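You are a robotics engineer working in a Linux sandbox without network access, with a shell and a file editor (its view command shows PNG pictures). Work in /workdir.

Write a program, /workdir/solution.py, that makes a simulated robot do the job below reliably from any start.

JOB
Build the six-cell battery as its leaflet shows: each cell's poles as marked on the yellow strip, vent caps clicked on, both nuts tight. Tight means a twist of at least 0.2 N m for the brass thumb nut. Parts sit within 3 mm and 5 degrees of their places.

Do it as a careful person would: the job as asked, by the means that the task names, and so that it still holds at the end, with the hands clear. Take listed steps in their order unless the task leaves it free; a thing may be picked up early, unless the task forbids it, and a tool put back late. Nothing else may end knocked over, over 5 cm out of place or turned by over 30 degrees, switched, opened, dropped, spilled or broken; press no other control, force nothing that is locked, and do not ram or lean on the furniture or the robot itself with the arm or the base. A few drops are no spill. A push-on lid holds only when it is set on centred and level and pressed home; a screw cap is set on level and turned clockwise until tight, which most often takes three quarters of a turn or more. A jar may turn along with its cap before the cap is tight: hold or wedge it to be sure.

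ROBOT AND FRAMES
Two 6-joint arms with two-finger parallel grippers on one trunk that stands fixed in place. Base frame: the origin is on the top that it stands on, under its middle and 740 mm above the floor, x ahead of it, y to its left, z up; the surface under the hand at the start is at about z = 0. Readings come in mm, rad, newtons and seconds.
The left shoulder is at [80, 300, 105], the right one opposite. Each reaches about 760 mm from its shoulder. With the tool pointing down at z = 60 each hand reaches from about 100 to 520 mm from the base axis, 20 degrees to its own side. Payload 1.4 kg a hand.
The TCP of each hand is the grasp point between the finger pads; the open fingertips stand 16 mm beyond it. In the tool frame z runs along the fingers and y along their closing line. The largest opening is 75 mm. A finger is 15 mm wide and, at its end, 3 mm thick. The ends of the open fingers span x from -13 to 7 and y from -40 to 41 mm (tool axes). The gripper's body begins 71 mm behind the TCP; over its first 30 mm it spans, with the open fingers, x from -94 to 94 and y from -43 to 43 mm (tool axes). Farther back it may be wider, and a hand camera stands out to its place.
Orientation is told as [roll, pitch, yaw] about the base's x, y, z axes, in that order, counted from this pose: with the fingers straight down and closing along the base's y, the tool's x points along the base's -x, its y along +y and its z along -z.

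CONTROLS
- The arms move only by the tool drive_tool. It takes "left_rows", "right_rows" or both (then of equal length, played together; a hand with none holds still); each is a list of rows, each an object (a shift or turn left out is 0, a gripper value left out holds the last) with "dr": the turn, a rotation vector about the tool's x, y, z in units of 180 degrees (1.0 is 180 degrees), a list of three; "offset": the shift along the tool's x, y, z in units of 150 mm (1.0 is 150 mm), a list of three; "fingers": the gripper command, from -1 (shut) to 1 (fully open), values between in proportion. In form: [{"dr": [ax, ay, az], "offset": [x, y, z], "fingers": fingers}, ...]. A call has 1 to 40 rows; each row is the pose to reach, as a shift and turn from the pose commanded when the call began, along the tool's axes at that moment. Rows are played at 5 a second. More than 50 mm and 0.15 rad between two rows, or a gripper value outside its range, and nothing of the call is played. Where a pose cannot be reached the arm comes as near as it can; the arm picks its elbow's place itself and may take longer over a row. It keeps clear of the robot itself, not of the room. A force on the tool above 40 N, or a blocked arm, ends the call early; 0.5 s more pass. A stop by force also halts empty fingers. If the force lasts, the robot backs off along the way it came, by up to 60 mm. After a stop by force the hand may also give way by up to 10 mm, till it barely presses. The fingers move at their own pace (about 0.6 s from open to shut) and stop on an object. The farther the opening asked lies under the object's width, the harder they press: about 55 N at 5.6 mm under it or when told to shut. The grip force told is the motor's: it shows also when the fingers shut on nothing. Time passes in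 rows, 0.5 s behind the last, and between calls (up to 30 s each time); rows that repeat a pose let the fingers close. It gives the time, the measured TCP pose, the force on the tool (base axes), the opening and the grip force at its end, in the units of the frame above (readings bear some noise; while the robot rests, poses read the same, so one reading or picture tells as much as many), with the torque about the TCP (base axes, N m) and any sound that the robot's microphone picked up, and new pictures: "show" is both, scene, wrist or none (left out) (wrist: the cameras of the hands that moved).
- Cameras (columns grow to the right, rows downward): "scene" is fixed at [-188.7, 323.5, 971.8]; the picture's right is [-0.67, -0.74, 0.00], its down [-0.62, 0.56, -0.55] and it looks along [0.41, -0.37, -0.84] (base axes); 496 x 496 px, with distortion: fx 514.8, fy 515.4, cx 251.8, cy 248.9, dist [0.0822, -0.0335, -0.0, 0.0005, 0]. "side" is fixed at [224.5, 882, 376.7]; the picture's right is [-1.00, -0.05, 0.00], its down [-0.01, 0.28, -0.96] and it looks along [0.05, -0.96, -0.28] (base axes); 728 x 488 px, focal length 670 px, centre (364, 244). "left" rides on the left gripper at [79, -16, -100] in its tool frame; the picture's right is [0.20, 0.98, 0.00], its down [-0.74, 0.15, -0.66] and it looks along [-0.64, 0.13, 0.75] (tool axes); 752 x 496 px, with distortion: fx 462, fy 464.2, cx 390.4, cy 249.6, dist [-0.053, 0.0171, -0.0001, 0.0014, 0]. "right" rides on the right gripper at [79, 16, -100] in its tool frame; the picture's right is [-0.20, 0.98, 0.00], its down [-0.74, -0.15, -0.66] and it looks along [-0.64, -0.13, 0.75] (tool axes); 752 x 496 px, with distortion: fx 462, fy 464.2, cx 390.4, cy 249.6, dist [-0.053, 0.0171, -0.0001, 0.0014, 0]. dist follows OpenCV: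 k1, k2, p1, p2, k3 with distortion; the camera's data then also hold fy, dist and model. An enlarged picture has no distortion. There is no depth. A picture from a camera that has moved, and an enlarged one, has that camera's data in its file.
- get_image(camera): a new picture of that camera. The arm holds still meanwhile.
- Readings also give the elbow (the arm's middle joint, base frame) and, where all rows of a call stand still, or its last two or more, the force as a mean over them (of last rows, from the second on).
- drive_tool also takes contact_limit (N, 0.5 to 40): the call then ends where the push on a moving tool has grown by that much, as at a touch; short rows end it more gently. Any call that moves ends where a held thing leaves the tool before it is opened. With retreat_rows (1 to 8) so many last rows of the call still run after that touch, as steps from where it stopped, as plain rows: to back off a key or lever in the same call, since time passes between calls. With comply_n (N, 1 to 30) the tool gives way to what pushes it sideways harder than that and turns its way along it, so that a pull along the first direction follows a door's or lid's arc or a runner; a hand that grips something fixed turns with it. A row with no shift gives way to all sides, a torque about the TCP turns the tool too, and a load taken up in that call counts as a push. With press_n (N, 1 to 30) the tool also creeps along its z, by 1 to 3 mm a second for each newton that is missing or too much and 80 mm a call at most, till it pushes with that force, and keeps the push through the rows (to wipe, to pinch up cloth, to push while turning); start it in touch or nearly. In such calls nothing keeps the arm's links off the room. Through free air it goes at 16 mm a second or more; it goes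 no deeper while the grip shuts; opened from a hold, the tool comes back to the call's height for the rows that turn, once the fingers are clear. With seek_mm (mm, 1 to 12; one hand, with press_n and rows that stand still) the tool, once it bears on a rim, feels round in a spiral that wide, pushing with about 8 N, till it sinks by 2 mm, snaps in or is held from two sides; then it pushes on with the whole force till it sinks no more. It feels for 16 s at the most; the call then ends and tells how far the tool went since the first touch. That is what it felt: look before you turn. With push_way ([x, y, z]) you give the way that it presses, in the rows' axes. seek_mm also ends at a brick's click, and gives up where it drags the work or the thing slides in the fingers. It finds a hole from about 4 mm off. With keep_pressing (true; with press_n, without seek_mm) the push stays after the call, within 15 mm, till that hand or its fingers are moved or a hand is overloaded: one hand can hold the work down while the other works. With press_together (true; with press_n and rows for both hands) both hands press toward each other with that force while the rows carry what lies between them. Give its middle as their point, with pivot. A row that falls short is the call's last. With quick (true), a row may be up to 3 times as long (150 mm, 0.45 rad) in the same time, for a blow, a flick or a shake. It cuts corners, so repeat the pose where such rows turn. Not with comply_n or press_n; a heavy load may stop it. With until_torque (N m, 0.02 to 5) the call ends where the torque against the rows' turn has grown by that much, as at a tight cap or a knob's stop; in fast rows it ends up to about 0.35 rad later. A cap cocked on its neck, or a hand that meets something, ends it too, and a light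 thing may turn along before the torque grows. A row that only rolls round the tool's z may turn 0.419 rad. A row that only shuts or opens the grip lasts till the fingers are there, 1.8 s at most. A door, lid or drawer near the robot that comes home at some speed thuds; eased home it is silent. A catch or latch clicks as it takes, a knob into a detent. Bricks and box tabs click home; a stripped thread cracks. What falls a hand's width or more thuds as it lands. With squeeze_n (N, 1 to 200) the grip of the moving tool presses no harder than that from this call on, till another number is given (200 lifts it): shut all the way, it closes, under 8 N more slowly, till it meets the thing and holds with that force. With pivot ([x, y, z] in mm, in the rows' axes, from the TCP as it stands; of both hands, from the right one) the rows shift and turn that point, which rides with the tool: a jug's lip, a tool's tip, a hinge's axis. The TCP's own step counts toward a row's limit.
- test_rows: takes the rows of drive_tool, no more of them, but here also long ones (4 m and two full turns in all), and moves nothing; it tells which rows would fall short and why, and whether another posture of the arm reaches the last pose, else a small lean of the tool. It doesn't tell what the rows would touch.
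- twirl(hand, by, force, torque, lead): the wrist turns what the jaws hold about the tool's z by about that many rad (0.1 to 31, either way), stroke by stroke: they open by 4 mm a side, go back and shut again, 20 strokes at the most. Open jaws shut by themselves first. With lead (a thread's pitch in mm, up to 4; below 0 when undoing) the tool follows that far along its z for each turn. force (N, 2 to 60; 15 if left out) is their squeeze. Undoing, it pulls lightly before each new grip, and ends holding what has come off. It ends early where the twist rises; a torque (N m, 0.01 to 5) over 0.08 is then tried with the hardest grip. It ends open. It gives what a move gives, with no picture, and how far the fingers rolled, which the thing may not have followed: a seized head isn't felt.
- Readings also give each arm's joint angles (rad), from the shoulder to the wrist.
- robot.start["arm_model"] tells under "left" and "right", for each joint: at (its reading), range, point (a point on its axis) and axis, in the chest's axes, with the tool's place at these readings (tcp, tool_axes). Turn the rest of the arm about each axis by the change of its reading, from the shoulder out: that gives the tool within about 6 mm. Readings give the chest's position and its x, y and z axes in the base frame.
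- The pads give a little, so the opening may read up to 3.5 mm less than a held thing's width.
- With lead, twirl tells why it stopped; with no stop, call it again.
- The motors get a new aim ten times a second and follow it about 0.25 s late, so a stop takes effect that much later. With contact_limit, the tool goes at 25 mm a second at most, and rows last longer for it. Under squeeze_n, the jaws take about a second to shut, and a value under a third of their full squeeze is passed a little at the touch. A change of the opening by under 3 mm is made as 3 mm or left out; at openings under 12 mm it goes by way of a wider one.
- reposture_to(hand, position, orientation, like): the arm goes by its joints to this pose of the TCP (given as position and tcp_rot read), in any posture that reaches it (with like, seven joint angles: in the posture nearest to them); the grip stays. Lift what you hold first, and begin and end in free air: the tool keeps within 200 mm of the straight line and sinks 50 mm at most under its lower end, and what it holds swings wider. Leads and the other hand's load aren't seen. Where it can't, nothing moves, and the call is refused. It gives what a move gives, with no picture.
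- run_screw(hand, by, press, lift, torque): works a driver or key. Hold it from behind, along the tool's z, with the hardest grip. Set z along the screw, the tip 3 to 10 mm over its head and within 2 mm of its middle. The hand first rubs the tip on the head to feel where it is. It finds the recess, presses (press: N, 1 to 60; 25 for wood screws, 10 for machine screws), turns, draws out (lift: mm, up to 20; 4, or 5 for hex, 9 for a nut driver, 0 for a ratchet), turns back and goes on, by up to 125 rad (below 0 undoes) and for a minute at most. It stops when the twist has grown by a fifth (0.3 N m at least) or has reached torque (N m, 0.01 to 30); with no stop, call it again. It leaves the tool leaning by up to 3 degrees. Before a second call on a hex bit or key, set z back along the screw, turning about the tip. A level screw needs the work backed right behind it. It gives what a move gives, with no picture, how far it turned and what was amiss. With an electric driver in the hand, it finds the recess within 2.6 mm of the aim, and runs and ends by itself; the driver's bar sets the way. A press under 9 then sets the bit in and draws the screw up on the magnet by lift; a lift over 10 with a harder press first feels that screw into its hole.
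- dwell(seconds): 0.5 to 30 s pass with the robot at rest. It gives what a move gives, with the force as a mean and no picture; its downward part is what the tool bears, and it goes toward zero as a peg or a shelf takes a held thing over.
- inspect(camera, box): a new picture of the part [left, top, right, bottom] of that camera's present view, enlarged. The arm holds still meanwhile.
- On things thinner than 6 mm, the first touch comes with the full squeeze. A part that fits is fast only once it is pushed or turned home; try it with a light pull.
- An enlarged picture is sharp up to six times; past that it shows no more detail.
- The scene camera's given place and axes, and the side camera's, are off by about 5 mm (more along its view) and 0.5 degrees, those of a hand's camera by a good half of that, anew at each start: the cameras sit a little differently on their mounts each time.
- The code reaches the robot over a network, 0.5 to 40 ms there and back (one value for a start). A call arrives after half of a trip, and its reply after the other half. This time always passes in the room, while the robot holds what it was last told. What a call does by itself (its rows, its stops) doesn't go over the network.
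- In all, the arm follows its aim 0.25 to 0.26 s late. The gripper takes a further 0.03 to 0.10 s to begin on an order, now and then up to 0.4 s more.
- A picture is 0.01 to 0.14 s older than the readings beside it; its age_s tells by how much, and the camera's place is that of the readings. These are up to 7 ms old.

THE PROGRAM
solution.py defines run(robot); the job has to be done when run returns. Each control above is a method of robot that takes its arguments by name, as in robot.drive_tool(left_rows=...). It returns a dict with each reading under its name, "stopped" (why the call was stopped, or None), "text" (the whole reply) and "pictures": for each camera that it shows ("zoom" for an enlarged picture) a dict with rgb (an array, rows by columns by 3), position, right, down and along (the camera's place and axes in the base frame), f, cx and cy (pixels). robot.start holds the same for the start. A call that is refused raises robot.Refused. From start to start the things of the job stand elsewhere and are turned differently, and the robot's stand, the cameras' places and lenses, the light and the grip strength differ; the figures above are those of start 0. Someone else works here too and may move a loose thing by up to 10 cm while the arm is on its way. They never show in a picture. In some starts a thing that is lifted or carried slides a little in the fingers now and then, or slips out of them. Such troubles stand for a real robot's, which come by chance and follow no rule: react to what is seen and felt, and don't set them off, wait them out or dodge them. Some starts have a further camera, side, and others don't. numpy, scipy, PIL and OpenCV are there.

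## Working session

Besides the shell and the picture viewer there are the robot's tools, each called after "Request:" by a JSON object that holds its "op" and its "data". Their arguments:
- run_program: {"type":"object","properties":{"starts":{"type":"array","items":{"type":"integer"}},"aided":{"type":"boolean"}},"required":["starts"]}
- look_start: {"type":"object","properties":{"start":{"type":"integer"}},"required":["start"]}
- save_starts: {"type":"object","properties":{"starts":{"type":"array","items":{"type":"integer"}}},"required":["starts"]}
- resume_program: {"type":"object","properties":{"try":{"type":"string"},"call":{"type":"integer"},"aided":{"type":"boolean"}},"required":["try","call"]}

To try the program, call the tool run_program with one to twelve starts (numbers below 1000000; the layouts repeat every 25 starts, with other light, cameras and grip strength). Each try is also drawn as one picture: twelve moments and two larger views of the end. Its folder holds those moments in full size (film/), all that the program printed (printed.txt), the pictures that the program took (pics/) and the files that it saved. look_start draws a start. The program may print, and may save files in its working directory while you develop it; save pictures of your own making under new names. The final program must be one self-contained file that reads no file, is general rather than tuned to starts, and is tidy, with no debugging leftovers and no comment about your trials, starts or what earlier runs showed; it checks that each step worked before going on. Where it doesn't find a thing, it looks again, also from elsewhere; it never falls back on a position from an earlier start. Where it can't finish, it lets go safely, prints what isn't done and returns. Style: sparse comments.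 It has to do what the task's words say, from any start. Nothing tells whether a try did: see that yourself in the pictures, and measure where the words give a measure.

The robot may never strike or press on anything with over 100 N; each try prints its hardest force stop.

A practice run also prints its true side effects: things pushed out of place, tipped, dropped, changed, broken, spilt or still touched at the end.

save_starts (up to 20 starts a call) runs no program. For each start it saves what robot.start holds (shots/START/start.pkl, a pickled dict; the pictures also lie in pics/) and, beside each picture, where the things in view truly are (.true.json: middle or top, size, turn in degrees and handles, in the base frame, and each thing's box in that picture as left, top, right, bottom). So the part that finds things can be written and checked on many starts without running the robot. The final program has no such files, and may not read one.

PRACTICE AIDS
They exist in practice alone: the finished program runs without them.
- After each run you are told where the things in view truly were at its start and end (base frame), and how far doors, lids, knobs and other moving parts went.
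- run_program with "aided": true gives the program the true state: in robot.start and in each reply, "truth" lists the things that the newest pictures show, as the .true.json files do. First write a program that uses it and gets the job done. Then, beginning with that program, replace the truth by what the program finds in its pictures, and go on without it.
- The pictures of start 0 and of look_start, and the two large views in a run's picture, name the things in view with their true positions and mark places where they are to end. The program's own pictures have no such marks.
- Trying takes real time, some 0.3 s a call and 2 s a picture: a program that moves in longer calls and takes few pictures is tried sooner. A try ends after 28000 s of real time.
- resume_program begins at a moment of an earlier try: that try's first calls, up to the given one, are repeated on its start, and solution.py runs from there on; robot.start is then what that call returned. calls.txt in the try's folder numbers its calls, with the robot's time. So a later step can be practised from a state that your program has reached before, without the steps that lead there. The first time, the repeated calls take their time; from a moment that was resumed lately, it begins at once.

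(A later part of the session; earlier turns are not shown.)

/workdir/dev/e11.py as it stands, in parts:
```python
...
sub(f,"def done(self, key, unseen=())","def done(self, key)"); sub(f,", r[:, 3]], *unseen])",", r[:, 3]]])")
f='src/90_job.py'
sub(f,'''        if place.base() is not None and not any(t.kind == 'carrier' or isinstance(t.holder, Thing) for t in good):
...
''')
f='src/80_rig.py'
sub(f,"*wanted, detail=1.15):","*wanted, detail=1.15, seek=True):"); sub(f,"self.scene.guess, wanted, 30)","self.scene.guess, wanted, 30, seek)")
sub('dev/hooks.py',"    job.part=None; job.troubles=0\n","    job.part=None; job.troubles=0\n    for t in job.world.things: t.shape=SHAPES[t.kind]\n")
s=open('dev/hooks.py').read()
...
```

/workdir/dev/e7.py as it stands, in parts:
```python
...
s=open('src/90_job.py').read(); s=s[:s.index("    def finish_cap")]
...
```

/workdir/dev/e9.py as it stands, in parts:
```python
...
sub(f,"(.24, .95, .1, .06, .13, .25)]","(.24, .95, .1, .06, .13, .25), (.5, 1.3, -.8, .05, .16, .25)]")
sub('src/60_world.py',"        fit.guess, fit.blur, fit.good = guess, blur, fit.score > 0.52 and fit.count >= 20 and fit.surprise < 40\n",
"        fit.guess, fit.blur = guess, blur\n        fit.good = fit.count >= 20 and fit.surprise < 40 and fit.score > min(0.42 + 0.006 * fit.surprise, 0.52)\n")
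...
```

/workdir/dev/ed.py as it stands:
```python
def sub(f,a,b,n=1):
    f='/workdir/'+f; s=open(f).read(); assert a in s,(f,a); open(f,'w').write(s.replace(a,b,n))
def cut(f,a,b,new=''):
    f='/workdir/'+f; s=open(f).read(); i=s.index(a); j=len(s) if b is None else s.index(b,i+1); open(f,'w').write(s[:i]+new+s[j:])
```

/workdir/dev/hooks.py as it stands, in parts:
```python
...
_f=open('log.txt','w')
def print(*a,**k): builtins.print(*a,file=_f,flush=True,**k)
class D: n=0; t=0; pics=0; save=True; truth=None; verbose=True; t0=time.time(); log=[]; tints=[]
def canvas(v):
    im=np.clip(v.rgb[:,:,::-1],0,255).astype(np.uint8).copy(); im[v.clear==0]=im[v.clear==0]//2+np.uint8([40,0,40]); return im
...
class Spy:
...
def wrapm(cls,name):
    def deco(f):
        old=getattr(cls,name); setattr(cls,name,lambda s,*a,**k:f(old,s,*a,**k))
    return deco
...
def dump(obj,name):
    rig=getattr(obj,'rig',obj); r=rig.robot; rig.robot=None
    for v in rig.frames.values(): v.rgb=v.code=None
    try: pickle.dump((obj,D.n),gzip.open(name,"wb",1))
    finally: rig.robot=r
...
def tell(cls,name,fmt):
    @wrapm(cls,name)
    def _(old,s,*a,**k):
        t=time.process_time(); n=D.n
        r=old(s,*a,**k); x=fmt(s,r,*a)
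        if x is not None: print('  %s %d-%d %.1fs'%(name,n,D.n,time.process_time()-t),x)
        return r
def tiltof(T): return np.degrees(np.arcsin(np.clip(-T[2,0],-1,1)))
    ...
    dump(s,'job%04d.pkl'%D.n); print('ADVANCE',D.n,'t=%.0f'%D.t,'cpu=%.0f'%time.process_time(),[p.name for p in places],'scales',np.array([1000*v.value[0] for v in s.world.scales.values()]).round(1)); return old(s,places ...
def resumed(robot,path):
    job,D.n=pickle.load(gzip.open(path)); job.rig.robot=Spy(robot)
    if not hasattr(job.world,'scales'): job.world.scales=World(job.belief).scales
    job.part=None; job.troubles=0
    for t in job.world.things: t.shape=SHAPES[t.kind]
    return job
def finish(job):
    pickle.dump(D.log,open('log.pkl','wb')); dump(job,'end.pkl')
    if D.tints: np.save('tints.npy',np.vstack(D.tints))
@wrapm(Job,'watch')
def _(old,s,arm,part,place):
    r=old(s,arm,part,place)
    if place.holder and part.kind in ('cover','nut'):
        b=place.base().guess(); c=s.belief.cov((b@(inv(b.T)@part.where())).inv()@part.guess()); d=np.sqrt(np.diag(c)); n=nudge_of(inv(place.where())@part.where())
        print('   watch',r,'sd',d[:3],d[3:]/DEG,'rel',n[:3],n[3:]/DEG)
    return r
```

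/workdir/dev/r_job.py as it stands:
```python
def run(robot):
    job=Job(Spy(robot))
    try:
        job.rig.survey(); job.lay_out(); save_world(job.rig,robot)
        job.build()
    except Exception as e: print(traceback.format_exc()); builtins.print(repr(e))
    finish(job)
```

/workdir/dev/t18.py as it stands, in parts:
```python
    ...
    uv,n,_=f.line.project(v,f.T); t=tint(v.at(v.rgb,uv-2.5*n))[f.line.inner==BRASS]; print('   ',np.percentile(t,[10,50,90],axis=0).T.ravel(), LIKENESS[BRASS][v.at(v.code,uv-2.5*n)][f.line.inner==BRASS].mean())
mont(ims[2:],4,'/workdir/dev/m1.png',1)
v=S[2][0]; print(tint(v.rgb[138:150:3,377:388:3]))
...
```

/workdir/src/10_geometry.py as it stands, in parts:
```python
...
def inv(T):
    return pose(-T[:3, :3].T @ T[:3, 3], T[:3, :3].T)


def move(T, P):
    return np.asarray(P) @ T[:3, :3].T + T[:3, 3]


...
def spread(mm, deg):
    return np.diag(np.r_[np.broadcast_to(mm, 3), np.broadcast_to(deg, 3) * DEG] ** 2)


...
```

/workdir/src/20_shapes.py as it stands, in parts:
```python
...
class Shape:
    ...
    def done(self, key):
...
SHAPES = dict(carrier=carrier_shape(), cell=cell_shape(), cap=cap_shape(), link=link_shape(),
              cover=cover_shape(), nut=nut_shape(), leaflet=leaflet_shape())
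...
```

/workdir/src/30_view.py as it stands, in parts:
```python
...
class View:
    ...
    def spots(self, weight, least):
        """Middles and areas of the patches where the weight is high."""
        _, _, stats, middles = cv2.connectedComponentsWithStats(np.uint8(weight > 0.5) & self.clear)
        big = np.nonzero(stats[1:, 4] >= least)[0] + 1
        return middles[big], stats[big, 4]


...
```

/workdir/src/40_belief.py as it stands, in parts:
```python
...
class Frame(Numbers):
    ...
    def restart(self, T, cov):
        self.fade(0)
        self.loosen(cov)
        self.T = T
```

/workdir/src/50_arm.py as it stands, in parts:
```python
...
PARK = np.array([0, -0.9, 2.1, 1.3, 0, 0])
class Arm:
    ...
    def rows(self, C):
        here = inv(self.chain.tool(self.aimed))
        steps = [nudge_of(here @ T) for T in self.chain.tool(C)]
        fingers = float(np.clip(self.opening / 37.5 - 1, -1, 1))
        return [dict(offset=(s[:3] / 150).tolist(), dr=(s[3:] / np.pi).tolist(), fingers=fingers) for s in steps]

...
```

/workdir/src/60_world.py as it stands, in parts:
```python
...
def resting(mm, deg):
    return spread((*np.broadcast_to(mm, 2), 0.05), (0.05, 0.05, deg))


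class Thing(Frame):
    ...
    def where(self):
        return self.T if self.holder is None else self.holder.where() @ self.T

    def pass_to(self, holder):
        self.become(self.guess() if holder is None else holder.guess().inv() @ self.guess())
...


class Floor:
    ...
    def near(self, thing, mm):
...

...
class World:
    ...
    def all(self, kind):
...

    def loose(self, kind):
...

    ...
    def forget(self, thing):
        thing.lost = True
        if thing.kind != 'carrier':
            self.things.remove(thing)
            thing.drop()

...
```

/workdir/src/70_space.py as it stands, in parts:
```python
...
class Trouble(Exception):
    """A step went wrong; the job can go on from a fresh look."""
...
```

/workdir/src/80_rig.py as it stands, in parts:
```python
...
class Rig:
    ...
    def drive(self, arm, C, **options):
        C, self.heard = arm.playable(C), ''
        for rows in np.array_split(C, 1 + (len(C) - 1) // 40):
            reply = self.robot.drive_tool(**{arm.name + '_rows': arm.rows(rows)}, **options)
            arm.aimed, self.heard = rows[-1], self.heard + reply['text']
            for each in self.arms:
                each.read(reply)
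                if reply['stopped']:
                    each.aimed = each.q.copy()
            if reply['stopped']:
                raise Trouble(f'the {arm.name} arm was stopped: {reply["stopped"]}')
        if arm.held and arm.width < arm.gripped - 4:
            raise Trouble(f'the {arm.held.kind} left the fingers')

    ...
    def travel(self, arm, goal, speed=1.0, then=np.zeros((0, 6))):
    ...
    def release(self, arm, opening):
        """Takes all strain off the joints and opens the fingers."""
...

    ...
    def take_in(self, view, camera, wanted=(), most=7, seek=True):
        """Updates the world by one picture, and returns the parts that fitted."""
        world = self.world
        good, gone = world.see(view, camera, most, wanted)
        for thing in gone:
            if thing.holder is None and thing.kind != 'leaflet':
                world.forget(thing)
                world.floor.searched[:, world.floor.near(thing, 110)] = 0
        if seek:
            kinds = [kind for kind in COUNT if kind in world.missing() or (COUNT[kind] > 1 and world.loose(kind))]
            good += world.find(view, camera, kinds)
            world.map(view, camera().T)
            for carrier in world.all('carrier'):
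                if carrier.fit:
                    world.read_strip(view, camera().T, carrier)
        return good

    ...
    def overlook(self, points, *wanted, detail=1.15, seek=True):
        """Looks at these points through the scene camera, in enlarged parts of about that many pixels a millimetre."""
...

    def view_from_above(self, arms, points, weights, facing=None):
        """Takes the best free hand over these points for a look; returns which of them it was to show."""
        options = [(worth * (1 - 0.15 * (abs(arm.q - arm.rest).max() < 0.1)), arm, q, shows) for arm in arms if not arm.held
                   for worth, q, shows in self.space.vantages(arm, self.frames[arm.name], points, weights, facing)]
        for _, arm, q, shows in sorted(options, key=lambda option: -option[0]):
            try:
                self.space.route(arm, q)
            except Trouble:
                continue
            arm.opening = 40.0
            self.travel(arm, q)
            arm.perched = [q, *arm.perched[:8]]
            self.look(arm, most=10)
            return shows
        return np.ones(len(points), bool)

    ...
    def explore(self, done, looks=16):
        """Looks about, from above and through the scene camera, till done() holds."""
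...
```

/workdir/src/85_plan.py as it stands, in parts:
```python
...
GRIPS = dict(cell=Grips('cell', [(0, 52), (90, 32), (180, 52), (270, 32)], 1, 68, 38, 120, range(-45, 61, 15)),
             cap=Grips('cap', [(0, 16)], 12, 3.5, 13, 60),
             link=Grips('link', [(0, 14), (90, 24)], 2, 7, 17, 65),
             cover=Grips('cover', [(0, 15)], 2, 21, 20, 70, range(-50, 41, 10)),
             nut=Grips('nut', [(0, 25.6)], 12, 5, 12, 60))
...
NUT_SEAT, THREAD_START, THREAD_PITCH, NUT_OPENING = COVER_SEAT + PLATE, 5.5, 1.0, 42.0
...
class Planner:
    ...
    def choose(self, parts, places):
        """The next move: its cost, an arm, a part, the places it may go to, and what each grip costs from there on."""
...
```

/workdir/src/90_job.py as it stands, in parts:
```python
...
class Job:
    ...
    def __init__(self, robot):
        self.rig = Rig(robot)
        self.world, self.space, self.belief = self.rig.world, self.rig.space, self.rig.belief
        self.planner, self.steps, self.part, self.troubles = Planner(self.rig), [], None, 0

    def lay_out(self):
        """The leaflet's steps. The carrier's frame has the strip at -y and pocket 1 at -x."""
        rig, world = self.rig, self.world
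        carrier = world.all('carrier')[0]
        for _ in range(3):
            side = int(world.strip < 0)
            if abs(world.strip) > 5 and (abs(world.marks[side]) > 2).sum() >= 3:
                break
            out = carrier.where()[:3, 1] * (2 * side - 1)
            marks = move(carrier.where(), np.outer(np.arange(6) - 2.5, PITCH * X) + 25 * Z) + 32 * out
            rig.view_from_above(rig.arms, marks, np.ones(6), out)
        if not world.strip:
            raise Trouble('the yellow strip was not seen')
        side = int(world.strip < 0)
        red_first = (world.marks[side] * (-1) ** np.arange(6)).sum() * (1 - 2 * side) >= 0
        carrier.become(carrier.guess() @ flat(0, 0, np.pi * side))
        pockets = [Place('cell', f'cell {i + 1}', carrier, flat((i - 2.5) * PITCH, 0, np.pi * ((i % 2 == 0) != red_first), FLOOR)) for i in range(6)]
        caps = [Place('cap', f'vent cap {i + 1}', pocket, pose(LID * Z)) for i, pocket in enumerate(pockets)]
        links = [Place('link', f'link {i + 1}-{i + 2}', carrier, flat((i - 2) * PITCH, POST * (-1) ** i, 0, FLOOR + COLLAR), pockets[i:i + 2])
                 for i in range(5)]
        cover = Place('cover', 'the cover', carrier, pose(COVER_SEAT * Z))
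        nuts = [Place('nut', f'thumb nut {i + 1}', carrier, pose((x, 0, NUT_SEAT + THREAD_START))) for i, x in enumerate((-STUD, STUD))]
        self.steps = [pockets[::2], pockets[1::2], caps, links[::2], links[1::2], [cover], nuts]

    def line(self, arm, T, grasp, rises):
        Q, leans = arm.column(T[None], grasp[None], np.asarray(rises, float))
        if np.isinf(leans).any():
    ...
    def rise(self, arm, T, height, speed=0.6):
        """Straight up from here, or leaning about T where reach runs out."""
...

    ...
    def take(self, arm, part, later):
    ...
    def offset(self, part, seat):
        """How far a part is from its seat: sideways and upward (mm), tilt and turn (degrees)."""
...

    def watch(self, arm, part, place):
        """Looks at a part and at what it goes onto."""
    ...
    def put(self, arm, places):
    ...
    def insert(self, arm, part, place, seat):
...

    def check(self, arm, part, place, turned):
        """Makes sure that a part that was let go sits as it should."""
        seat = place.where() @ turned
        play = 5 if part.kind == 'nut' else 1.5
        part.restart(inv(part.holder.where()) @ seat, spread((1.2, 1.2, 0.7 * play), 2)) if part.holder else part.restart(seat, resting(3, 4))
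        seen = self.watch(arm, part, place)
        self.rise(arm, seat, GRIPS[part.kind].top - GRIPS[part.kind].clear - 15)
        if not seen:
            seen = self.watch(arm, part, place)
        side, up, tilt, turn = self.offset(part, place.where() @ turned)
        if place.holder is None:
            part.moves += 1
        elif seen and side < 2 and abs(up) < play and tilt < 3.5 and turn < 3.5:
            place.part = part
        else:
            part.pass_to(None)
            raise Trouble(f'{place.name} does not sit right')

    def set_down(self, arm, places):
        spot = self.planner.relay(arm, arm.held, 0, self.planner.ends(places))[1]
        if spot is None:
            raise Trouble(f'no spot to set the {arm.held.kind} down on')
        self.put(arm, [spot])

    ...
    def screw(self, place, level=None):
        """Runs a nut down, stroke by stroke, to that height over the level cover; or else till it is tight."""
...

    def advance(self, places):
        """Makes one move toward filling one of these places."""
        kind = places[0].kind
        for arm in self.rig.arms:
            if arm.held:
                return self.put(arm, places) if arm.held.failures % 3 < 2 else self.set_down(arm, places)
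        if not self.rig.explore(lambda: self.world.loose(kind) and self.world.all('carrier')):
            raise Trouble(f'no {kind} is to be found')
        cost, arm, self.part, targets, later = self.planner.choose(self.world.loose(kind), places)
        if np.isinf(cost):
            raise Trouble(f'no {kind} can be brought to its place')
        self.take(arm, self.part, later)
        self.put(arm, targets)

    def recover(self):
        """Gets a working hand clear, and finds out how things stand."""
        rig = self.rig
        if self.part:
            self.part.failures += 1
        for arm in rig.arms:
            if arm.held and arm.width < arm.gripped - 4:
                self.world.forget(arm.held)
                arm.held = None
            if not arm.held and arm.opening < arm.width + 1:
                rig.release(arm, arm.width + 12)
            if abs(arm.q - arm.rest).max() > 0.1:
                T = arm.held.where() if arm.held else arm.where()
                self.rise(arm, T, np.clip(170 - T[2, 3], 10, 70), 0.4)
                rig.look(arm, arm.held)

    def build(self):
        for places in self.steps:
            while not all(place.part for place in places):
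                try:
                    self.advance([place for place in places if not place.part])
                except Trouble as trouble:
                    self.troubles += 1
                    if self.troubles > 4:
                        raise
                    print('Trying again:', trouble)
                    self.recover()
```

```bash
cd /workdir && cat > /tmp/e.py <<'E'
import sys; sys.path.insert(0,'/workdir/dev')
from ed import *
f='src/90_job.py'
sub(f,"        self.planner, self.steps, self.part, self.troubles = Planner(self.rig), [], None, 0\n",
"        self.planner, self.steps, self.rounds = Planner(self.rig), [], []\n        self.part, self.troubles, self.shaken = None, 0, False\n")
sub(f,'''        carrier = world.all('carrier')[0]
        for _ in range(3):''','''        if not rig.explore(lambda: world.all('carrier')):
            raise Trouble('the carrier is not to be found')
        carrier = world.all('carrier')[0]
        for _ in range(3):''')
sub(f,'''[cover], nuts]
''','''[cover], nuts]
        # One nut run home alone would tip the cover, so the other is brought down to it first.
        self.rounds = [(nuts[0], 0.6), (nuts[1], None), (nuts[0], None), (nuts[1], None)]
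''')
cut(f,"    def check(self","    def set_down(self",'''    def sits(self, part, place, play=1.0):
        seats = place.where() @ GRIPS[part.kind].turns[:2]
        side, up, tilt, turn = min((self.offset(part, seat) for seat in seats), key=lambda off: off[3])
        return side < 2 * play and abs(up) < (5 if part.kind == 'nut' else 1.6 * play) and max(tilt, turn) < 3.3 * play

    def check(self, arm, part, place, turned):
        """Makes sure that a part that was let go sits as it should, by a second look from elsewhere if need be."""
        rig, grips, seat = self.rig, GRIPS[part.kind], place.where() @ turned
        if place.holder is None:
            part.restart(seat, resting(3, 4))
            part.moves += 1
            self.rise(arm, seat, grips.top - grips.clear - 15)
            return rig.look(arm, part)
        home, doubt = inv(part.holder.where()) @ seat, spread((1.2, 1.2, 3.5 if part.kind == 'nut' else 1.2), 2)
        place.part = part
        for look in range(5):
            part.restart(home, doubt * (1, 1, 1, 9, 9)[look])
            if look > 1:
                rig.view_from_above([arm], move(seat, part.shape.bulk), np.ones(len(part.shape.bulk)), wanted=[part])
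            seen = bool(part.fit) if look > 1 else self.watch(arm, part, place)
            if not look:
                self.rise(arm, seat, grips.top - grips.clear - 15)
            if seen and self.sits(part, place, 1 + 0.1 * look):
                return
            if part.kind == 'cap' and look:
                return part.restart(home, doubt / 9)
            if seen and look > 2:
                break
        place.part = None
        if seen:
            part.pass_to(None)
        else:
            self.world.forget(part)
        raise Trouble(f'{place.name} does not sit right')

''')
cut(f,"    def advance(self",None,'''    def advance(self, places):
        """Makes one move toward filling one of these places."""
        rig, world, kind = self.rig, self.world, places[0].kind
        carrier = self.steps[0][0].holder
        if carrier.lost:
            rig.overlook(world.floor.grid[world.floor.near(carrier, 100)])
        for arm in rig.arms:
            if arm.held:
                return self.set_down(arm, places) if carrier.lost or arm.held.failures % 3 == 2 else self.put(arm, places)
        if not rig.explore(lambda: world.loose(kind) and not carrier.lost):
            raise Trouble(f'no {"carrier" if carrier.lost else kind} is to be found')
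        astray = [t for t in world.loose(kind) if t.T[2, 3] > 5]
        cost, arm, self.part, targets, later = self.planner.choose(astray or world.loose(kind), places)
        if np.isinf(cost):
            raise Trouble(f'no {kind} can be brought to its place')
        self.take(arm, self.part, later)
        self.put(arm, targets)

    def recover(self):
        """Gets a working hand clear, and finds out how things stand."""
        rig = self.rig
        for arm in rig.arms:
            if arm.held and arm.width < arm.gripped - 4:
                self.world.forget(arm.held)
                arm.held = None
            if not arm.held and arm.opening < arm.width + 1:
                rig.release(arm, arm.width + 12)
            if abs(arm.q - arm.rest).max() > 0.1:
                T = arm.held.where() if arm.held else arm.where()
                self.rise(arm, T, np.clip(170 - T[2, 3], 10, 70), 0.4)
                rig.look(arm, arm.held)
        self.shaken = False

    def insist(self, step, patience):
        """Repeats a step till it goes through."""
        for left in range(patience, -1, -1):
            try:
                if self.shaken:
                    self.recover()
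                return step()
            except Trouble as trouble:
                self.shaken = True
                if not left:
                    raise
                print('Trying again:', trouble)
                if self.part:
                    self.part.failures += 1

    def build(self):
        if not self.steps:
            self.insist(self.rig.survey, 3)
            self.insist(self.lay_out, 3)
        for places in self.steps:
            while not all(place.part for place in places):
                self.insist(lambda: self.advance([place for place in places if not place.part]), 9)
        while self.rounds:
            self.insist(lambda: self.screw(*self.rounds[0]), 6)
            self.rounds.pop(0)

    def clear(self, arm):
        if arm.held:
            self.put(arm, self.planner.spots(arm.held, 24))
        self.rig.travel(arm, PARK)

    def finish(self):
        """Sets down what is still held, takes the hands away, and tells what isn't done."""
        for arm in sorted(self.rig.arms, key=lambda arm: not arm.held):
            try:
                self.insist(lambda: self.clear(arm), 3)
            except Trouble as trouble:
                print(f'The {arm.name} hand is not back at rest:', trouble)
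        undone = [f'{place.name} is not in place' for places in self.steps for place in places if not place.part]
        undone += [f'{place.name} is not tight' for places in self.steps[-1:] for place in places if not place.tight]
        print('Not done: ' + ('; '.join(undone) or 'the whole job') if undone or not self.steps else 'The battery is built.')


def run(robot):
    job = Job(robot)
    try:
        job.build()
    except Trouble as trouble:
        print('Giving up:', trouble)
    job.finish()
''')
f='src/80_rig.py'
sub(f,"def view_from_above(self, arms, points, weights, facing=None):","def view_from_above(self, arms, points, weights, facing=None, wanted=()):")
sub(f,"self.look(arm, most=10)","self.look(arm, *wanted, most=10)")
sub(f,'''            reply = self.robot.drive_tool(**{arm.name + '_rows': arm.rows(rows)}, **options)
''','''            try:
                reply = self.robot.drive_tool(**{arm.name + '_rows': arm.rows(rows)}, **options)
            except self.robot.Refused as refusal:
                raise Trouble(f'a move was refused: {refusal}')
''')
f='src/60_world.py'
sub(f,'''        thing.lost = True
        if thing.kind''','''        thing.lost = True
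        self.floor.searched[:, self.floor.near(thing, 110)] = 0
        if thing.kind''')
sub('src/80_rig.py',"                world.floor.searched[:, world.floor.near(thing, 110)] = 0\n","")
f='dev/hooks.py'
cut(f,"def resumed(","def finish(",'''def resumed(robot,path):
    job,D.n=pickle.load(gzip.open(path)); job.rig.robot=Spy(robot)
    for t in job.world.things: t.shape=SHAPES[t.kind]
    return job
def play(job):
    try:
        try: job.build()
        except Trouble as e: print('Giving up:',e); builtins.print('Giving up:',e)
        job.finish()
    except Exception as e: print(traceback.format_exc()); builtins.print(repr(e))
    print('END',D.n,D.t,'real %.0f'%(time.time()-D.t0)); finish(job)
TQ=[]
@wrapm(Job,'torque')
def _(old,s,*a):
    r=old(s,*a); TQ.append(r); return r
def _w(s,r,arm,nut,*a):
    t=np.array(TQ); TQ.clear(); return 'torque %.2f h %.2f %s'%(r,nut.T[2,3]-NUT_SEAT,(100*t).round().astype(int))
tell(Job,'wring',_w)
tell(Planner,'stroke',lambda s,r,*a:'%s %d deg tilt %.0f'%(r[0].name,5*len(r[1])-5,tiltof(r[1][0])))
@wrapm(Job,'screw')
def _(old,s,p,l):
    dump(s,'job%04d.pkl'%D.n); print('SCREW',p.name,l,D.n,D.t); return old(s,p,l)
@wrapm(Job,'recover')
def _(old,s):
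    dump(s,'job%04d.pkl'%D.n); print('RECOVER',D.n,D.t,[(a.name,a.where()[:3,3].round(),a.width) for a in s.rig.arms if abs(a.q-a.rest).max()>.1]); return old(s)
''')
sub(f,"def print(*a,**k): builtins.print(*a,file=_f,flush=True,**k)","def print(*a,**k):\n    builtins.print(*a,file=_f,flush=True,**k)\n    if str(a[0]).startswith(('Not done','The battery')): builtins.print(str(a[0])[:120])")
E
python3 /tmp/e.py; echo 'def run(robot): play(Job(Spy(robot)))' > dev/r_job.py; dev/mk.sh hooks r_job; cat > dev/sum.sh <<'E'
#!/bin/bash
for d in /workdir/runs/$1; do echo "== $(basename $d)"; grep -h "Trying\|Giving\|STOP\|Not done\|The battery\|^END\|Error\|RECOVER\|insert.* False\|heard: [^s]\|not back" $d/log.txt | cut -c1-${2:-170}; done
E
chmod +x dev/sum.sh; df -h /workdir | tail -1; du -sh runs
```

```text
2277 solution.py
/dev/vda        252G  3.1G   79G   4% /
1.6G	runs
```

Request:
{"op": "run_program", "data": {"starts": [0,1,2,3]}}

```text
start 0: the program ran to its end; ended at 1934 s after 1703 calls; force stops 0; side effects: none; picture: runs/023_start0/film.png
truly, at the start (base frame, mm): blue cell carrier middle [319.0, -90.0, 72.0], turned 93.0 degrees; wet cell middle [367.0, 122.0, 53.0], turned -175.0 degrees; wet cell middle [129.0, 196.0, 53.0], turned 57.0 degrees; wet cell middle [242.0, 135.0, 53.0], turned -40.0 degrees; wet cell middle [269.0, 217.0, 53.0], turned 35.0 degrees; wet cell middle [416.0, 308.0, 53.0], turned -20.0 degrees; wet cell middle [482.0, 232.0, 53.0], turned 43.0 degrees; cell link middle [535.0, -393.0, 12.0], turned -148.0 degrees; cell link middle [227.0, -106.0, 12.0], turned -152.0 degrees; cell link middle [445.0, -243.0, 12.0], turned -75.0 degrees; cell link middle [163.0, -200.0, 12.0], turned -176.0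 degrees; cell link middle [272.0, -395.0, 12.0], turned 106.0 degrees; clear cover middle [484.0, -23.0, 20.0], turned -89.0 degrees; vent cap middle [103.0, -143.0, 8.0], turned -5.0 degrees; vent cap middle [246.0, -461.0, 8.0], turned 118.0 degrees; vent cap middle [565.0, -313.0, 8.0], turned 145.0 degrees
truly, at the end (base frame, mm): blue cell carrier middle [337.0, -85.0, 72.0], turned 85.0 degrees; wet cell middle [336.0, -105.0, 61.0], turned 85.0 degrees; wet cell middle [332.0, -147.0, 61.0], turned -95.0 degrees; wet cell middle [339.0, -63.0, 61.0], turned -95.0 degrees; wet cell middle [342.0, -22.0, 61.0], turned 85.0 degrees; wet cell middle [346.0, 20.0, 61.0], turned -94.0 degrees; wet cell middle [329.0, -190.0, 61.0], turned 85.0 degrees; cell link middle [327.0, 1.0, 113.0], turned -95.0 degrees; cell link middle [358.0, -44.0, 113.0], turned -96.0 degrees; cell link middle [329.0, -90.0, 120.0], turned 52.0 degrees; cell link middle [351.0, -128.0, 113.0], turned -95.0 degrees; cell link middle [313.0, -167.0, 113.0], turned -95.0 degrees; clear cover middle [208.0, 52.0, 28.0], turned -72.0 degrees; vent cap middle [346.0, 20.0, 106.0], turned 15.0 degrees; vent cap middle [332.0, -147.0, 106.0], turned -157.0 degrees; vent cap middle [329.0, -190.0, 106.0], turned 145.0 degrees
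Giving up: a move was refused: row 5 steps farther than a row can; nothing moved
Not done: the cover is not in place; thumb nut 1 is not in place; thumb nut 2 is not in place; thumb nut 1 is not tight;

start 1: the program ran to its end; ended at 798 s after 537 calls; force stops 0; side effects: none; picture: runs/023_start1/film.png
truly, at the start (base frame, mm): blue cell carrier middle [345.0, -173.0, 72.0], turned -90.0 degrees; wet cell middle [222.0, -9.0, 53.0], turned -160.0 degrees; wet cell middle [150.0, -108.0, 53.0], turned -32.0 degrees; wet cell middle [329.0, 51.0, 53.0], turned 160.0 degrees; wet cell middle [366.0, 236.0, 53.0], turned -53.0 degrees; wet cell middle [537.0, 120.0, 53.0], turned 100.0 degrees; wet cell middle [454.0, 46.0, 53.0], turned -135.0 degrees; cell link middle [242.0, -274.0, 12.0], turned -96.0 degrees; cell link middle [224.0, -369.0, 12.0], turned -140.0 degrees; cell link middle [194.0, -489.0, 12.0], turned 94.0 degrees; cell link middle [118.0, -536.0, 12.0], turned 76.0 degrees; cell link middle [286.0, -442.0, 12.0], turned -57.0 degrees; clear cover middle [465.0, -186.0, 20.0], turned -104.0 degrees; vent cap middle [192.0, -546.0, 8.0], turned -26.0 degrees; vent cap middle [393.0, -521.0, 8.0], turned -9.0 degrees; vent cap middle [501.0, -519.0, 8.0], turned 84.0 degrees
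truly, at the end (base frame, mm): blue cell carrier middle [345.0, -173.0, 72.0], turned -90.0 degrees; wet cell middle [345.0, -152.0, 61.0], turned -90.0 degrees; wet cell middle [345.0, -235.0, 61.0], turned -90.0 degrees; wet cell middle [345.0, -68.0, 61.0], turned -90.0 degrees; wet cell middle [345.0, -193.0, 61.0], turned 90.0 degrees; wet cell middle [345.0, -109.0, 61.0], turned 90.0 degrees; wet cell middle [345.0, -277.0, 61.0], turned 90.0 degrees; cell link middle [242.0, -274.0, 12.0], turned -96.0 degrees; cell link middle [224.0, -369.0, 12.0], turned -140.0 degrees; cell link middle [194.0, -489.0, 12.0], turned 94.0 degrees; cell link middle [118.0, -536.0, 12.0], turned 76.0 degrees; cell link middle [286.0, -442.0, 12.0], turned -57.0 degrees; clear cover middle [465.0, -186.0, 20.0], turned -104.0 degrees; vent cap middle [345.0, -277.0, 106.0], turned 65.0 degrees; vent cap middle [345.0, -235.0, 106.0], turned -15.0 degrees; vent cap middle [345.0, -152.0, 106.0], turned 114.0 degrees
Giving up: the cap was not seen well
Not done: vent cap 1 is not in place; vent cap 4 is not in place; link 1-2 is not in place; link 3-4 is not in place; li

start 2: the program ran to its end; ended at 1233 s after 685 calls; force stops 0; side effects: none; picture: runs/023_start2/film.png
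truly, at the start (base frame, mm): blue cell carrier middle [360.0, -240.0, 72.0], turned -83.0 degrees; wet cell middle [203.0, -324.0, 53.0], turned -33.0 degrees; wet cell middle [135.0, -112.0, 53.0], turned 86.0 degrees; wet cell middle [244.0, -77.0, 53.0], turned -51.0 degrees; wet cell middle [230.0, -197.0, 53.0], turned -165.0 degrees; wet cell middle [335.0, -4.0, 53.0], turned -137.0 degrees; wet cell middle [466.0, 6.0, 53.0], turned -15.0 degrees; cell link middle [478.0, -563.0, 12.0], turned -143.0 degrees; cell link middle [388.0, -549.0, 12.0], turned 124.0 degrees; cell link middle [292.0, -461.0, 12.0], turned 16.0 degrees; cell link middle [318.0, -585.0, 12.0], turned -162.0 degrees; cell link middle [497.0, -448.0, 12.0], turned 60.0 degrees; clear cover middle [478.0, -210.0, 20.0], turned -95.0 degrees; vent cap middle [620.0, -596.0, 8.0], turned 145.0 degrees; vent cap middle [447.0, -448.0, 8.0], turned 53.0 degrees; vent cap middle [184.0, -600.0, 8.0], turned -162.0 degrees
truly, at the end (base frame, mm): blue cell carrier middle [360.0, -240.0, 72.0], turned -83.0 degrees; wet cell middle [352.0, -178.0, 61.0], turned 97.0 degrees; wet cell middle [368.0, -303.0, 61.0], turned -83.0 degrees; wet cell middle [311.0, -62.0, 26.0], turned -95.0 degrees; wet cell middle [347.0, -137.0, 61.0], turned -83.0 degrees; wet cell middle [378.0, 45.0, 16.0], turned -129.0 degrees; wet cell middle [358.0, -219.0, 61.0], turned -83.0 degrees; cell link middle [478.0, -563.0, 12.0], turned -143.0 degrees; cell link middle [388.0, -549.0, 12.0], turned 124.0 degrees; cell link middle [292.0, -461.0, 12.0], turned 16.0 degrees; cell link middle [318.0, -585.0, 12.0], turned -162.0 degrees; cell link middle [497.0, -448.0, 12.0], turned 60.0 degrees;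 clear cover middle [478.0, -210.0, 20.0], turned -95.0 degrees; vent cap middle [620.0, -596.0, 8.0], turned 145.0 degrees; vent cap middle [447.0, -448.0, 8.0], turned 53.0 degrees; vent cap middle [184.0, -600.0, 8.0], turned -162.0 degrees
Giving up: no cell is to be found
Not done: cell 4 is not in place; cell 6 is not in place; vent cap 1 is not in place; vent cap 2 is not in place; vent c

start 3: the program ran to its end; ended at 1355 s after 685 calls; force stops 0; side effects: none; picture: runs/023_start3/film.png
truly, at the start (base frame, mm): blue cell carrier middle [351.0, -31.0, 72.0], turned -93.0 degrees; wet cell middle [473.0, 162.0, 53.0], turned -20.0 degrees; wet cell middle [370.0, 355.0, 53.0], turned 0.0 degrees; wet cell middle [202.0, -64.0, 53.0], turned -148.0 degrees; wet cell middle [309.0, 253.0, 53.0], turned 28.0 degrees; wet cell middle [117.0, -15.0, 53.0], turned 97.0 degrees; wet cell middle [409.0, 248.0, 53.0], turned 153.0 degrees; cell link middle [333.0, -382.0, 12.0], turned 73.0 degrees; cell link middle [575.0, -367.0, 12.0], turned -150.0 degrees; cell link middle [187.0, -293.0, 12.0], turned 161.0 degrees; cell link middle [470.0, -384.0, 12.0], turned 111.0 degrees; cell link middle [179.0, -150.0, 12.0], turned -151.0 degrees; clear cover middle [459.0, -132.0, 20.0], turned -92.0 degrees; vent cap middle [408.0, -331.0, 8.0], turned 29.0 degrees; vent cap middle [305.0, -219.0, 8.0], turned -167.0 degrees; vent cap middle [265.0, -203.0, 8.0], turned -74.0 degrees
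truly, at the end (base frame, mm): blue cell carrier middle [351.0, -31.0, 72.0], turned -93.0 degrees; wet cell middle [501.0, 147.0, 16.0], turned 169.0 degrees; wet cell middle [357.0, 74.0, 61.0], turned -93.0 degrees; wet cell middle [347.0, -94.0, 61.0], turned -93.0 degrees; wet cell middle [352.0, -10.0, 61.0], turned -93.0 degrees; wet cell middle [354.0, 32.0, 61.0], turned 87.0 degrees; wet cell middle [404.0, 167.0, 26.0], turned -163.0 degrees; cell link middle [333.0, -382.0, 12.0], turned 73.0 degrees; cell link middle [575.0, -367.0, 12.0], turned -150.0 degrees; cell link middle [187.0, -293.0, 12.0], turned 161.0 degrees; cell link middle [470.0, -384.0, 12.0], turned 111.0 degrees; cell link middle [179.0, -150.0, 12.0], turned -151.0 degrees; clear cover middle [459.0, -132.0, 20.0], turned -92.0 degrees; vent cap middle [408.0, -331.0, 8.0], turned 29.0 degrees; vent cap middle [305.0, -219.0, 8.0], turned -167.0 degrees; vent cap middle [264.0, -145.0, 8.0], turned -59.0 degrees
Giving up: no cell is to be found
Not done: cell 4 is not in place; cell 6 is not in place; vent cap 1 is not in place; vent cap 2 is not in place; vent c
```

```bash
cd /workdir; dev/sum.sh '023*'
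```

```text
== 023_start0
Trying again: the place of cell 1 is not where it was
RECOVER 102 166.7 [('right', array([ 339., -204.,  128.]), 51.6)]
Trying again: the place of cell 1 is not where it was
RECOVER 110 178.4 [('right', array([ 338., -204.,  130.]), 51.6)]
  insert 607-668 6.9s the cover False off [ 74.87 -92.09   4.53   1.51] rel [ 73.3   16.13 -91.93] F [-1.1 -0.8 -3.7] q [0.44 0.44 1.52 1.02 0.57 1.07]
  insert 671-731 7.6s the cover False off [ 60.97 -89.35   5.16   0.18] rel [ 58.44  18.11 -89.21] F [-0.1 -0.4 -2.4] q [0.45 0.42 1.55 1.04 0.59 1.08]
  insert 734-794 7.4s the cover False off [ 60.   -81.43   3.02   0.89] rel [ 58.42  14.17 -81.34] F [ 1.8 -0.1 -4.6] q [0.45 0.39 1.56 1.05 0.57 1.09]
  insert 797-857 7.3s the cover False off [ 56.38 -72.12   3.62   1.06] rel [ 55.58  10.   -72.05] F [ 1.8 -0.5 -3.8] q [0.47 0.34 1.59 1.04 0.52 1.05]
  insert 860-920 7.3s the cover False off [ 51.22 -22.65   3.49   0.1 ] rel [ 49.15  14.72 -22.46] F [ 1.9 -0.7 -4.2] q [0.48 0.21 1.58 1.07 0.56 1.07]
  insert 923-983 6.7s the cover False off [32.54  1.31  5.02  0.06] rel [30.51 11.31  1.47] F [ 3.6 -1.9 14.5] q [0.46 0.08 1.66 1.07 0.61 1.07]
  insert 986-1046 6.3s the cover False off [13.16  8.05  4.47  0.05] rel [ 3.01 12.81  8.06] F [ 2.5  0.7 11.3] q [0.45 0.02 1.7  1.09 0.71 1.04]
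  insert 1049-1109 5.7s the cover False off [13.83  7.73  4.21  0.01] rel [ 4.98 12.9   7.74] F [3.1 2.7 6.4] q [0.45 0.06 1.65 1.13 0.68 1.05]
Trying again: the cover does not go in
RECOVER 1112 1388.4 [('right', array([325., -99., 182.]), 15.6)]
  insert 1121-1181 5.3s the cover False off [15.22  9.42  4.5   1.49] rel [ -1.55 -15.14   9.42] F [-0.1 -5.  12.3] q [0.46 0.06 1.61 1.25 0.58 1.06]
  insert 1184-1245 5.5s the cover False off [18.21 10.61  4.98  1.14] rel [ 11.09 -14.39  10.69] F [ 1.5 -7.3 10.9] q [0.44 0.04 1.64 1.18 0.59 1.07]
  insert 1248-1308 5.1s the cover False off [17.55 10.32  4.75  1.9 ] rel [ 10.3  -14.16  10.39] F [ 0.5 -8.1 10.8] q [0.43 0.04 1.65 1.17 0.62 1.08]
  insert 1311-1373 5.5s the cover False off [20.42  9.61  5.76  1.9 ] rel [ 14.24 -14.58   9.69] F [ 0.  -9.2 10.5] q [0.42 0.02 1.68 1.13 0.62 1.06]
  insert 1376-1438 5.2s the cover False off [20.45 10.59  4.67  2.41] rel [ 12.64 -16.03  10.65] F [  0.1 -10.8  11.2] q [0.41 0.03 1.67 1.15 0.65 1.06]
  insert 1441-1502 5.7s the cover False off [17.76 11.59  4.92  1.8 ] rel [ 12.85 -12.22  11.63] F [  0.6 -10.5   8.4] q [0.4  0.02 1.69 1.13 0.67 1.09]
  insert 1505-1567 5.2s the cover False off [17.58 10.48  4.77  1.61] rel [ 10.1  -14.37  10.52] F [  0.3 -12.3  10.5] q [0.4  0.01 1.7  1.13 0.69 1.08]
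  insert 1570-1632 5.6s the cover False off [17.58  9.98  4.86  1.68] rel [ 10.42 -14.13  10.02] F [  0.4 -12.5  10.4] q [0.39 0.02 1.7  1.12 0.7  1.09]
Trying again: the cover does not go in
RECOVER 1635 1876.5 [('right', array([ 340., -110.,  176.]), 15.6)]
Trying again: a move was refused: row 6 steps farther than a row can; nothing moved
RECOVER 1651 1902.6 [('right', array([295.,  53., 204.]), 36.7)]
Trying again: a move was refused: row 5 steps farther than a row can; nothing moved
RECOVER 1653 1904.8 [('right', array([296.,  53., 204.]), 36.7)]
Trying again: a move was refused: row 5 steps farther than a row can; nothing moved
RECOVER 1655 1906.6 [('right', array([296.,  53., 204.]), 36.7)]
Trying again: a move was refused: row 5 steps farther than a row can; nothing moved
RECOVER 1657 1908.4 [('right', array([296.,  53., 205.]), 36.7)]
Trying again: a move was refused: row 5 steps farther than a row can; nothing moved
RECOVER 1659 1910.4 [('right', array([296.,  53., 205.]), 36.7)]
Trying again: a move was refused: row 5 steps farther than a row can; nothing moved
RECOVER 1661 1912.2 [('right', array([296.,  53., 205.]), 36.7)]
Trying again: a move was refused: row 5 steps farther than a row can; nothing moved
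RECOVER 1663 1914.0 [('right', array([296.,  53., 205.]), 36.7)]
Trying again: a move was refused: row 5 steps farther than a row can; nothing moved
RECOVER 1665 1915.8 [('right', array([296.,  53., 205.]), 36.7)]
Trying again: a move was refused: row 5 steps farther than a row can; nothing moved
RECOVER 1667 1917.5 [('right', array([296.,  53., 205.]), 36.7)]
Giving up: a move was refused: row 5 steps farther than a row can; nothing moved
RECOVER 1669 1919.3 [('right', array([296.,  53., 205.]), 36.7)]
Trying again: a move was refused: row 5 steps farther than a row can; nothing moved
RECOVER 1671 1921.1 [('right', array([296.,  53., 205.]), 36.7)]
Trying again: a move was refused: row 5 steps farther than a row can; nothing moved
RECOVER 1673 1923.0 [('right', array([296.,  53., 205.]), 36.7)]
Trying again: a move was refused: row 5 steps farther than a row can; nothing moved
RECOVER 1675 1924.8 [('right', array([296.,  53., 206.]), 36.7)]
The left hand is not back at rest: a move was refused: row 5 steps farther than a row can; nothing moved
RECOVER 1677 1926.6 [('right', array([296.,  53., 206.]), 36.7)]
Trying again: a move was refused: row 5 steps farther than a row can; nothing moved
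RECOVER 1679 1928.4 [('right', array([297.,  53., 206.]), 36.7)]
Trying again: a move was refused: row 5 steps farther than a row can; nothing moved
RECOVER 1681 1930.2 [('right', array([297.,  53., 206.]), 36.7)]
Trying again: a move was refused: row 5 steps farther than a row can; nothing moved
RECOVER 1683 1931.9 [('right', array([297.,  53., 206.]), 36.7)]
The right hand is not back at rest: a move was refused: row 5 steps farther than a row can; nothing moved
Not done: the cover is not in place; thumb nut 1 is not in place; thumb nut 2 is not in place; thumb nut 1 is not tight; thumb nut 2 is not tight
END 1685 1933.7 real 2736
== 023_start1
Trying again: the fingers did not get round the cap
RECOVER 354 538.6 [('right', array([ 130., -385.,   43.]), 38.5)]
Trying again: the fingers did not get round the cap
RECOVER 376 565.2 [('right', array([ 525., -604.,   34.]), 38.5)]
Trying again: the fingers did not get round the cap
RECOVER 398 593.1 [('right', array([ 141., -395.,   29.]), 38.5)]
Trying again: the cap was not seen well
RECOVER 414 613.3 [('right', array([ 530., -528.,  135.]), 38.5)]
Trying again: the fingers did not get round the cap
RECOVER 436 637.7 [('right', array([ 137., -392.,   32.]), 38.5)]
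Trying again: the cap was not seen well
RECOVER 452 658.3 [('right', array([ 523., -550.,  138.]), 38.5)]
Trying again: the fingers did not get round the cap
RECOVER 474 692.7 [('right', array([ 144., -401.,   20.]), 38.5)]
Trying again: the cap was not seen well
RECOVER 490 721.8 [('right', array([ 525., -543.,  143.]), 38.0)]
Trying again: the fingers did not get round the cap
RECOVER 512 755.0 [('right', array([ 147., -404.,   20.]), 38.0)]
Giving up: the cap was not seen well
RECOVER 528 783.7 [('right', array([ 526., -539.,  133.]), 38.1)]
Not done: vent cap 1 is not in place; vent cap 4 is not in place; link 1-2 is not in place; link 3-4 is not in place; link 5-6 is not in place; link 2-3 is not in place; 
END 537 797.7 real 779
== 023_start2
   STOP 41 stopped in row 6 (right hand): the held thing left the tool; the commanded pose is now the measured one
Trying again: the right arm was stopped: stopped in row 6 (right hand): the held thing left the tool; the commanded pose is now the measured one
RECOVER 41 71.0 [('right', array([253., -68., 190.]), 0.0)]
Trying again: no cell is to be found
RECOVER 203 324.4 [('left', array([486., -47., 224.]), 40.0)]
Trying again: no cell is to be found
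RECOVER 260 438.2 [('right', array([ 305., -399.,  228.]), 39.8)]
Trying again: no cell is to be found
RECOVER 312 543.0 [('right', array([ 241., -479.,  246.]), 39.8)]
Trying again: no cell is to be found
RECOVER 364 639.3 [('left', array([523., 401., 250.]), 39.3)]
Trying again: no cell is to be found
RECOVER 416 740.6 [('right', array([175.,  11., 195.]), 39.8)]
Trying again: no cell is to be found
RECOVER 466 833.3 [('right', array([ 357., -228.,  251.]), 39.8)]
Trying again: no cell is to be found
RECOVER 519 941.0 [('right', array([ 216., -451.,  265.]), 39.8)]
Trying again: no cell is to be found
RECOVER 571 1036.5 [('right', array([ 214., -452.,  268.]), 39.8)]
Trying again: no cell is to be found
RECOVER 625 1133.1 [('right', array([ 269., -356.,  190.]), 39.8)]
Giving up: no cell is to be found
RECOVER 676 1220.6 [('right', array([ 272., -358.,  192.]), 39.8)]
Not done: cell 4 is not in place; cell 6 is not in place; vent cap 1 is not in place; vent cap 2 is not in place; vent cap 3 is not in place; vent cap 4 is not in place; 
END 685 1233.1 real 1211
== 023_start3
   STOP 130 stopped in row 6 (left hand): the held thing left the tool; the commanded pose is now the measured one
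Trying again: the left arm was stopped: stopped in row 6 (left hand): the held thing left the tool; the commanded pose is now the measured one
RECOVER 130 197.5 [('left', array([413., 253., 193.]), 0.0)]
Trying again: no cell is to be found
RECOVER 209 339.3 [('right', array([ 467., -210.,  195.]), 39.6)]
Trying again: no cell is to be found
RECOVER 263 441.3 [('right', array([ 213., -361.,  210.]), 39.6)]
Trying again: no cell is to be found
RECOVER 316 558.1 [('right', array([ 504., -236.,  184.]), 39.6)]
Trying again: no cell is to be found
RECOVER 365 663.5 [('right', array([ 135., -105.,  189.]), 39.6)]
Trying again: no cell is to be found
RECOVER 419 789.3 [('left', array([481., 504., 256.]), 39.6)]
Trying again: no cell is to be found
RECOVER 471 909.7 [('right', array([ 466., -210.,  195.]), 39.6)]
Trying again: no cell is to be found
RECOVER 523 1025.6 [('left', array([286.,  27., 209.]), 39.6)]
Trying again: no cell is to be found
RECOVER 575 1126.8 [('left', array([ 28.,  37., 306.]), 39.6)]
Trying again: no cell is to be found
RECOVER 626 1232.4 [('left', array([287.,  27., 209.]), 39.6)]
Giving up: no cell is to be found
RECOVER 677 1344.0 [('left', array([494., 124., 187.]), 39.6)]
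Not done: cell 4 is not in place; cell 6 is not in place; vent cap 1 is not in place; vent cap 2 is not in place; vent cap 3 is not in place; vent cap 4 is not in place; 
END 685 1355.3 real 1200
```

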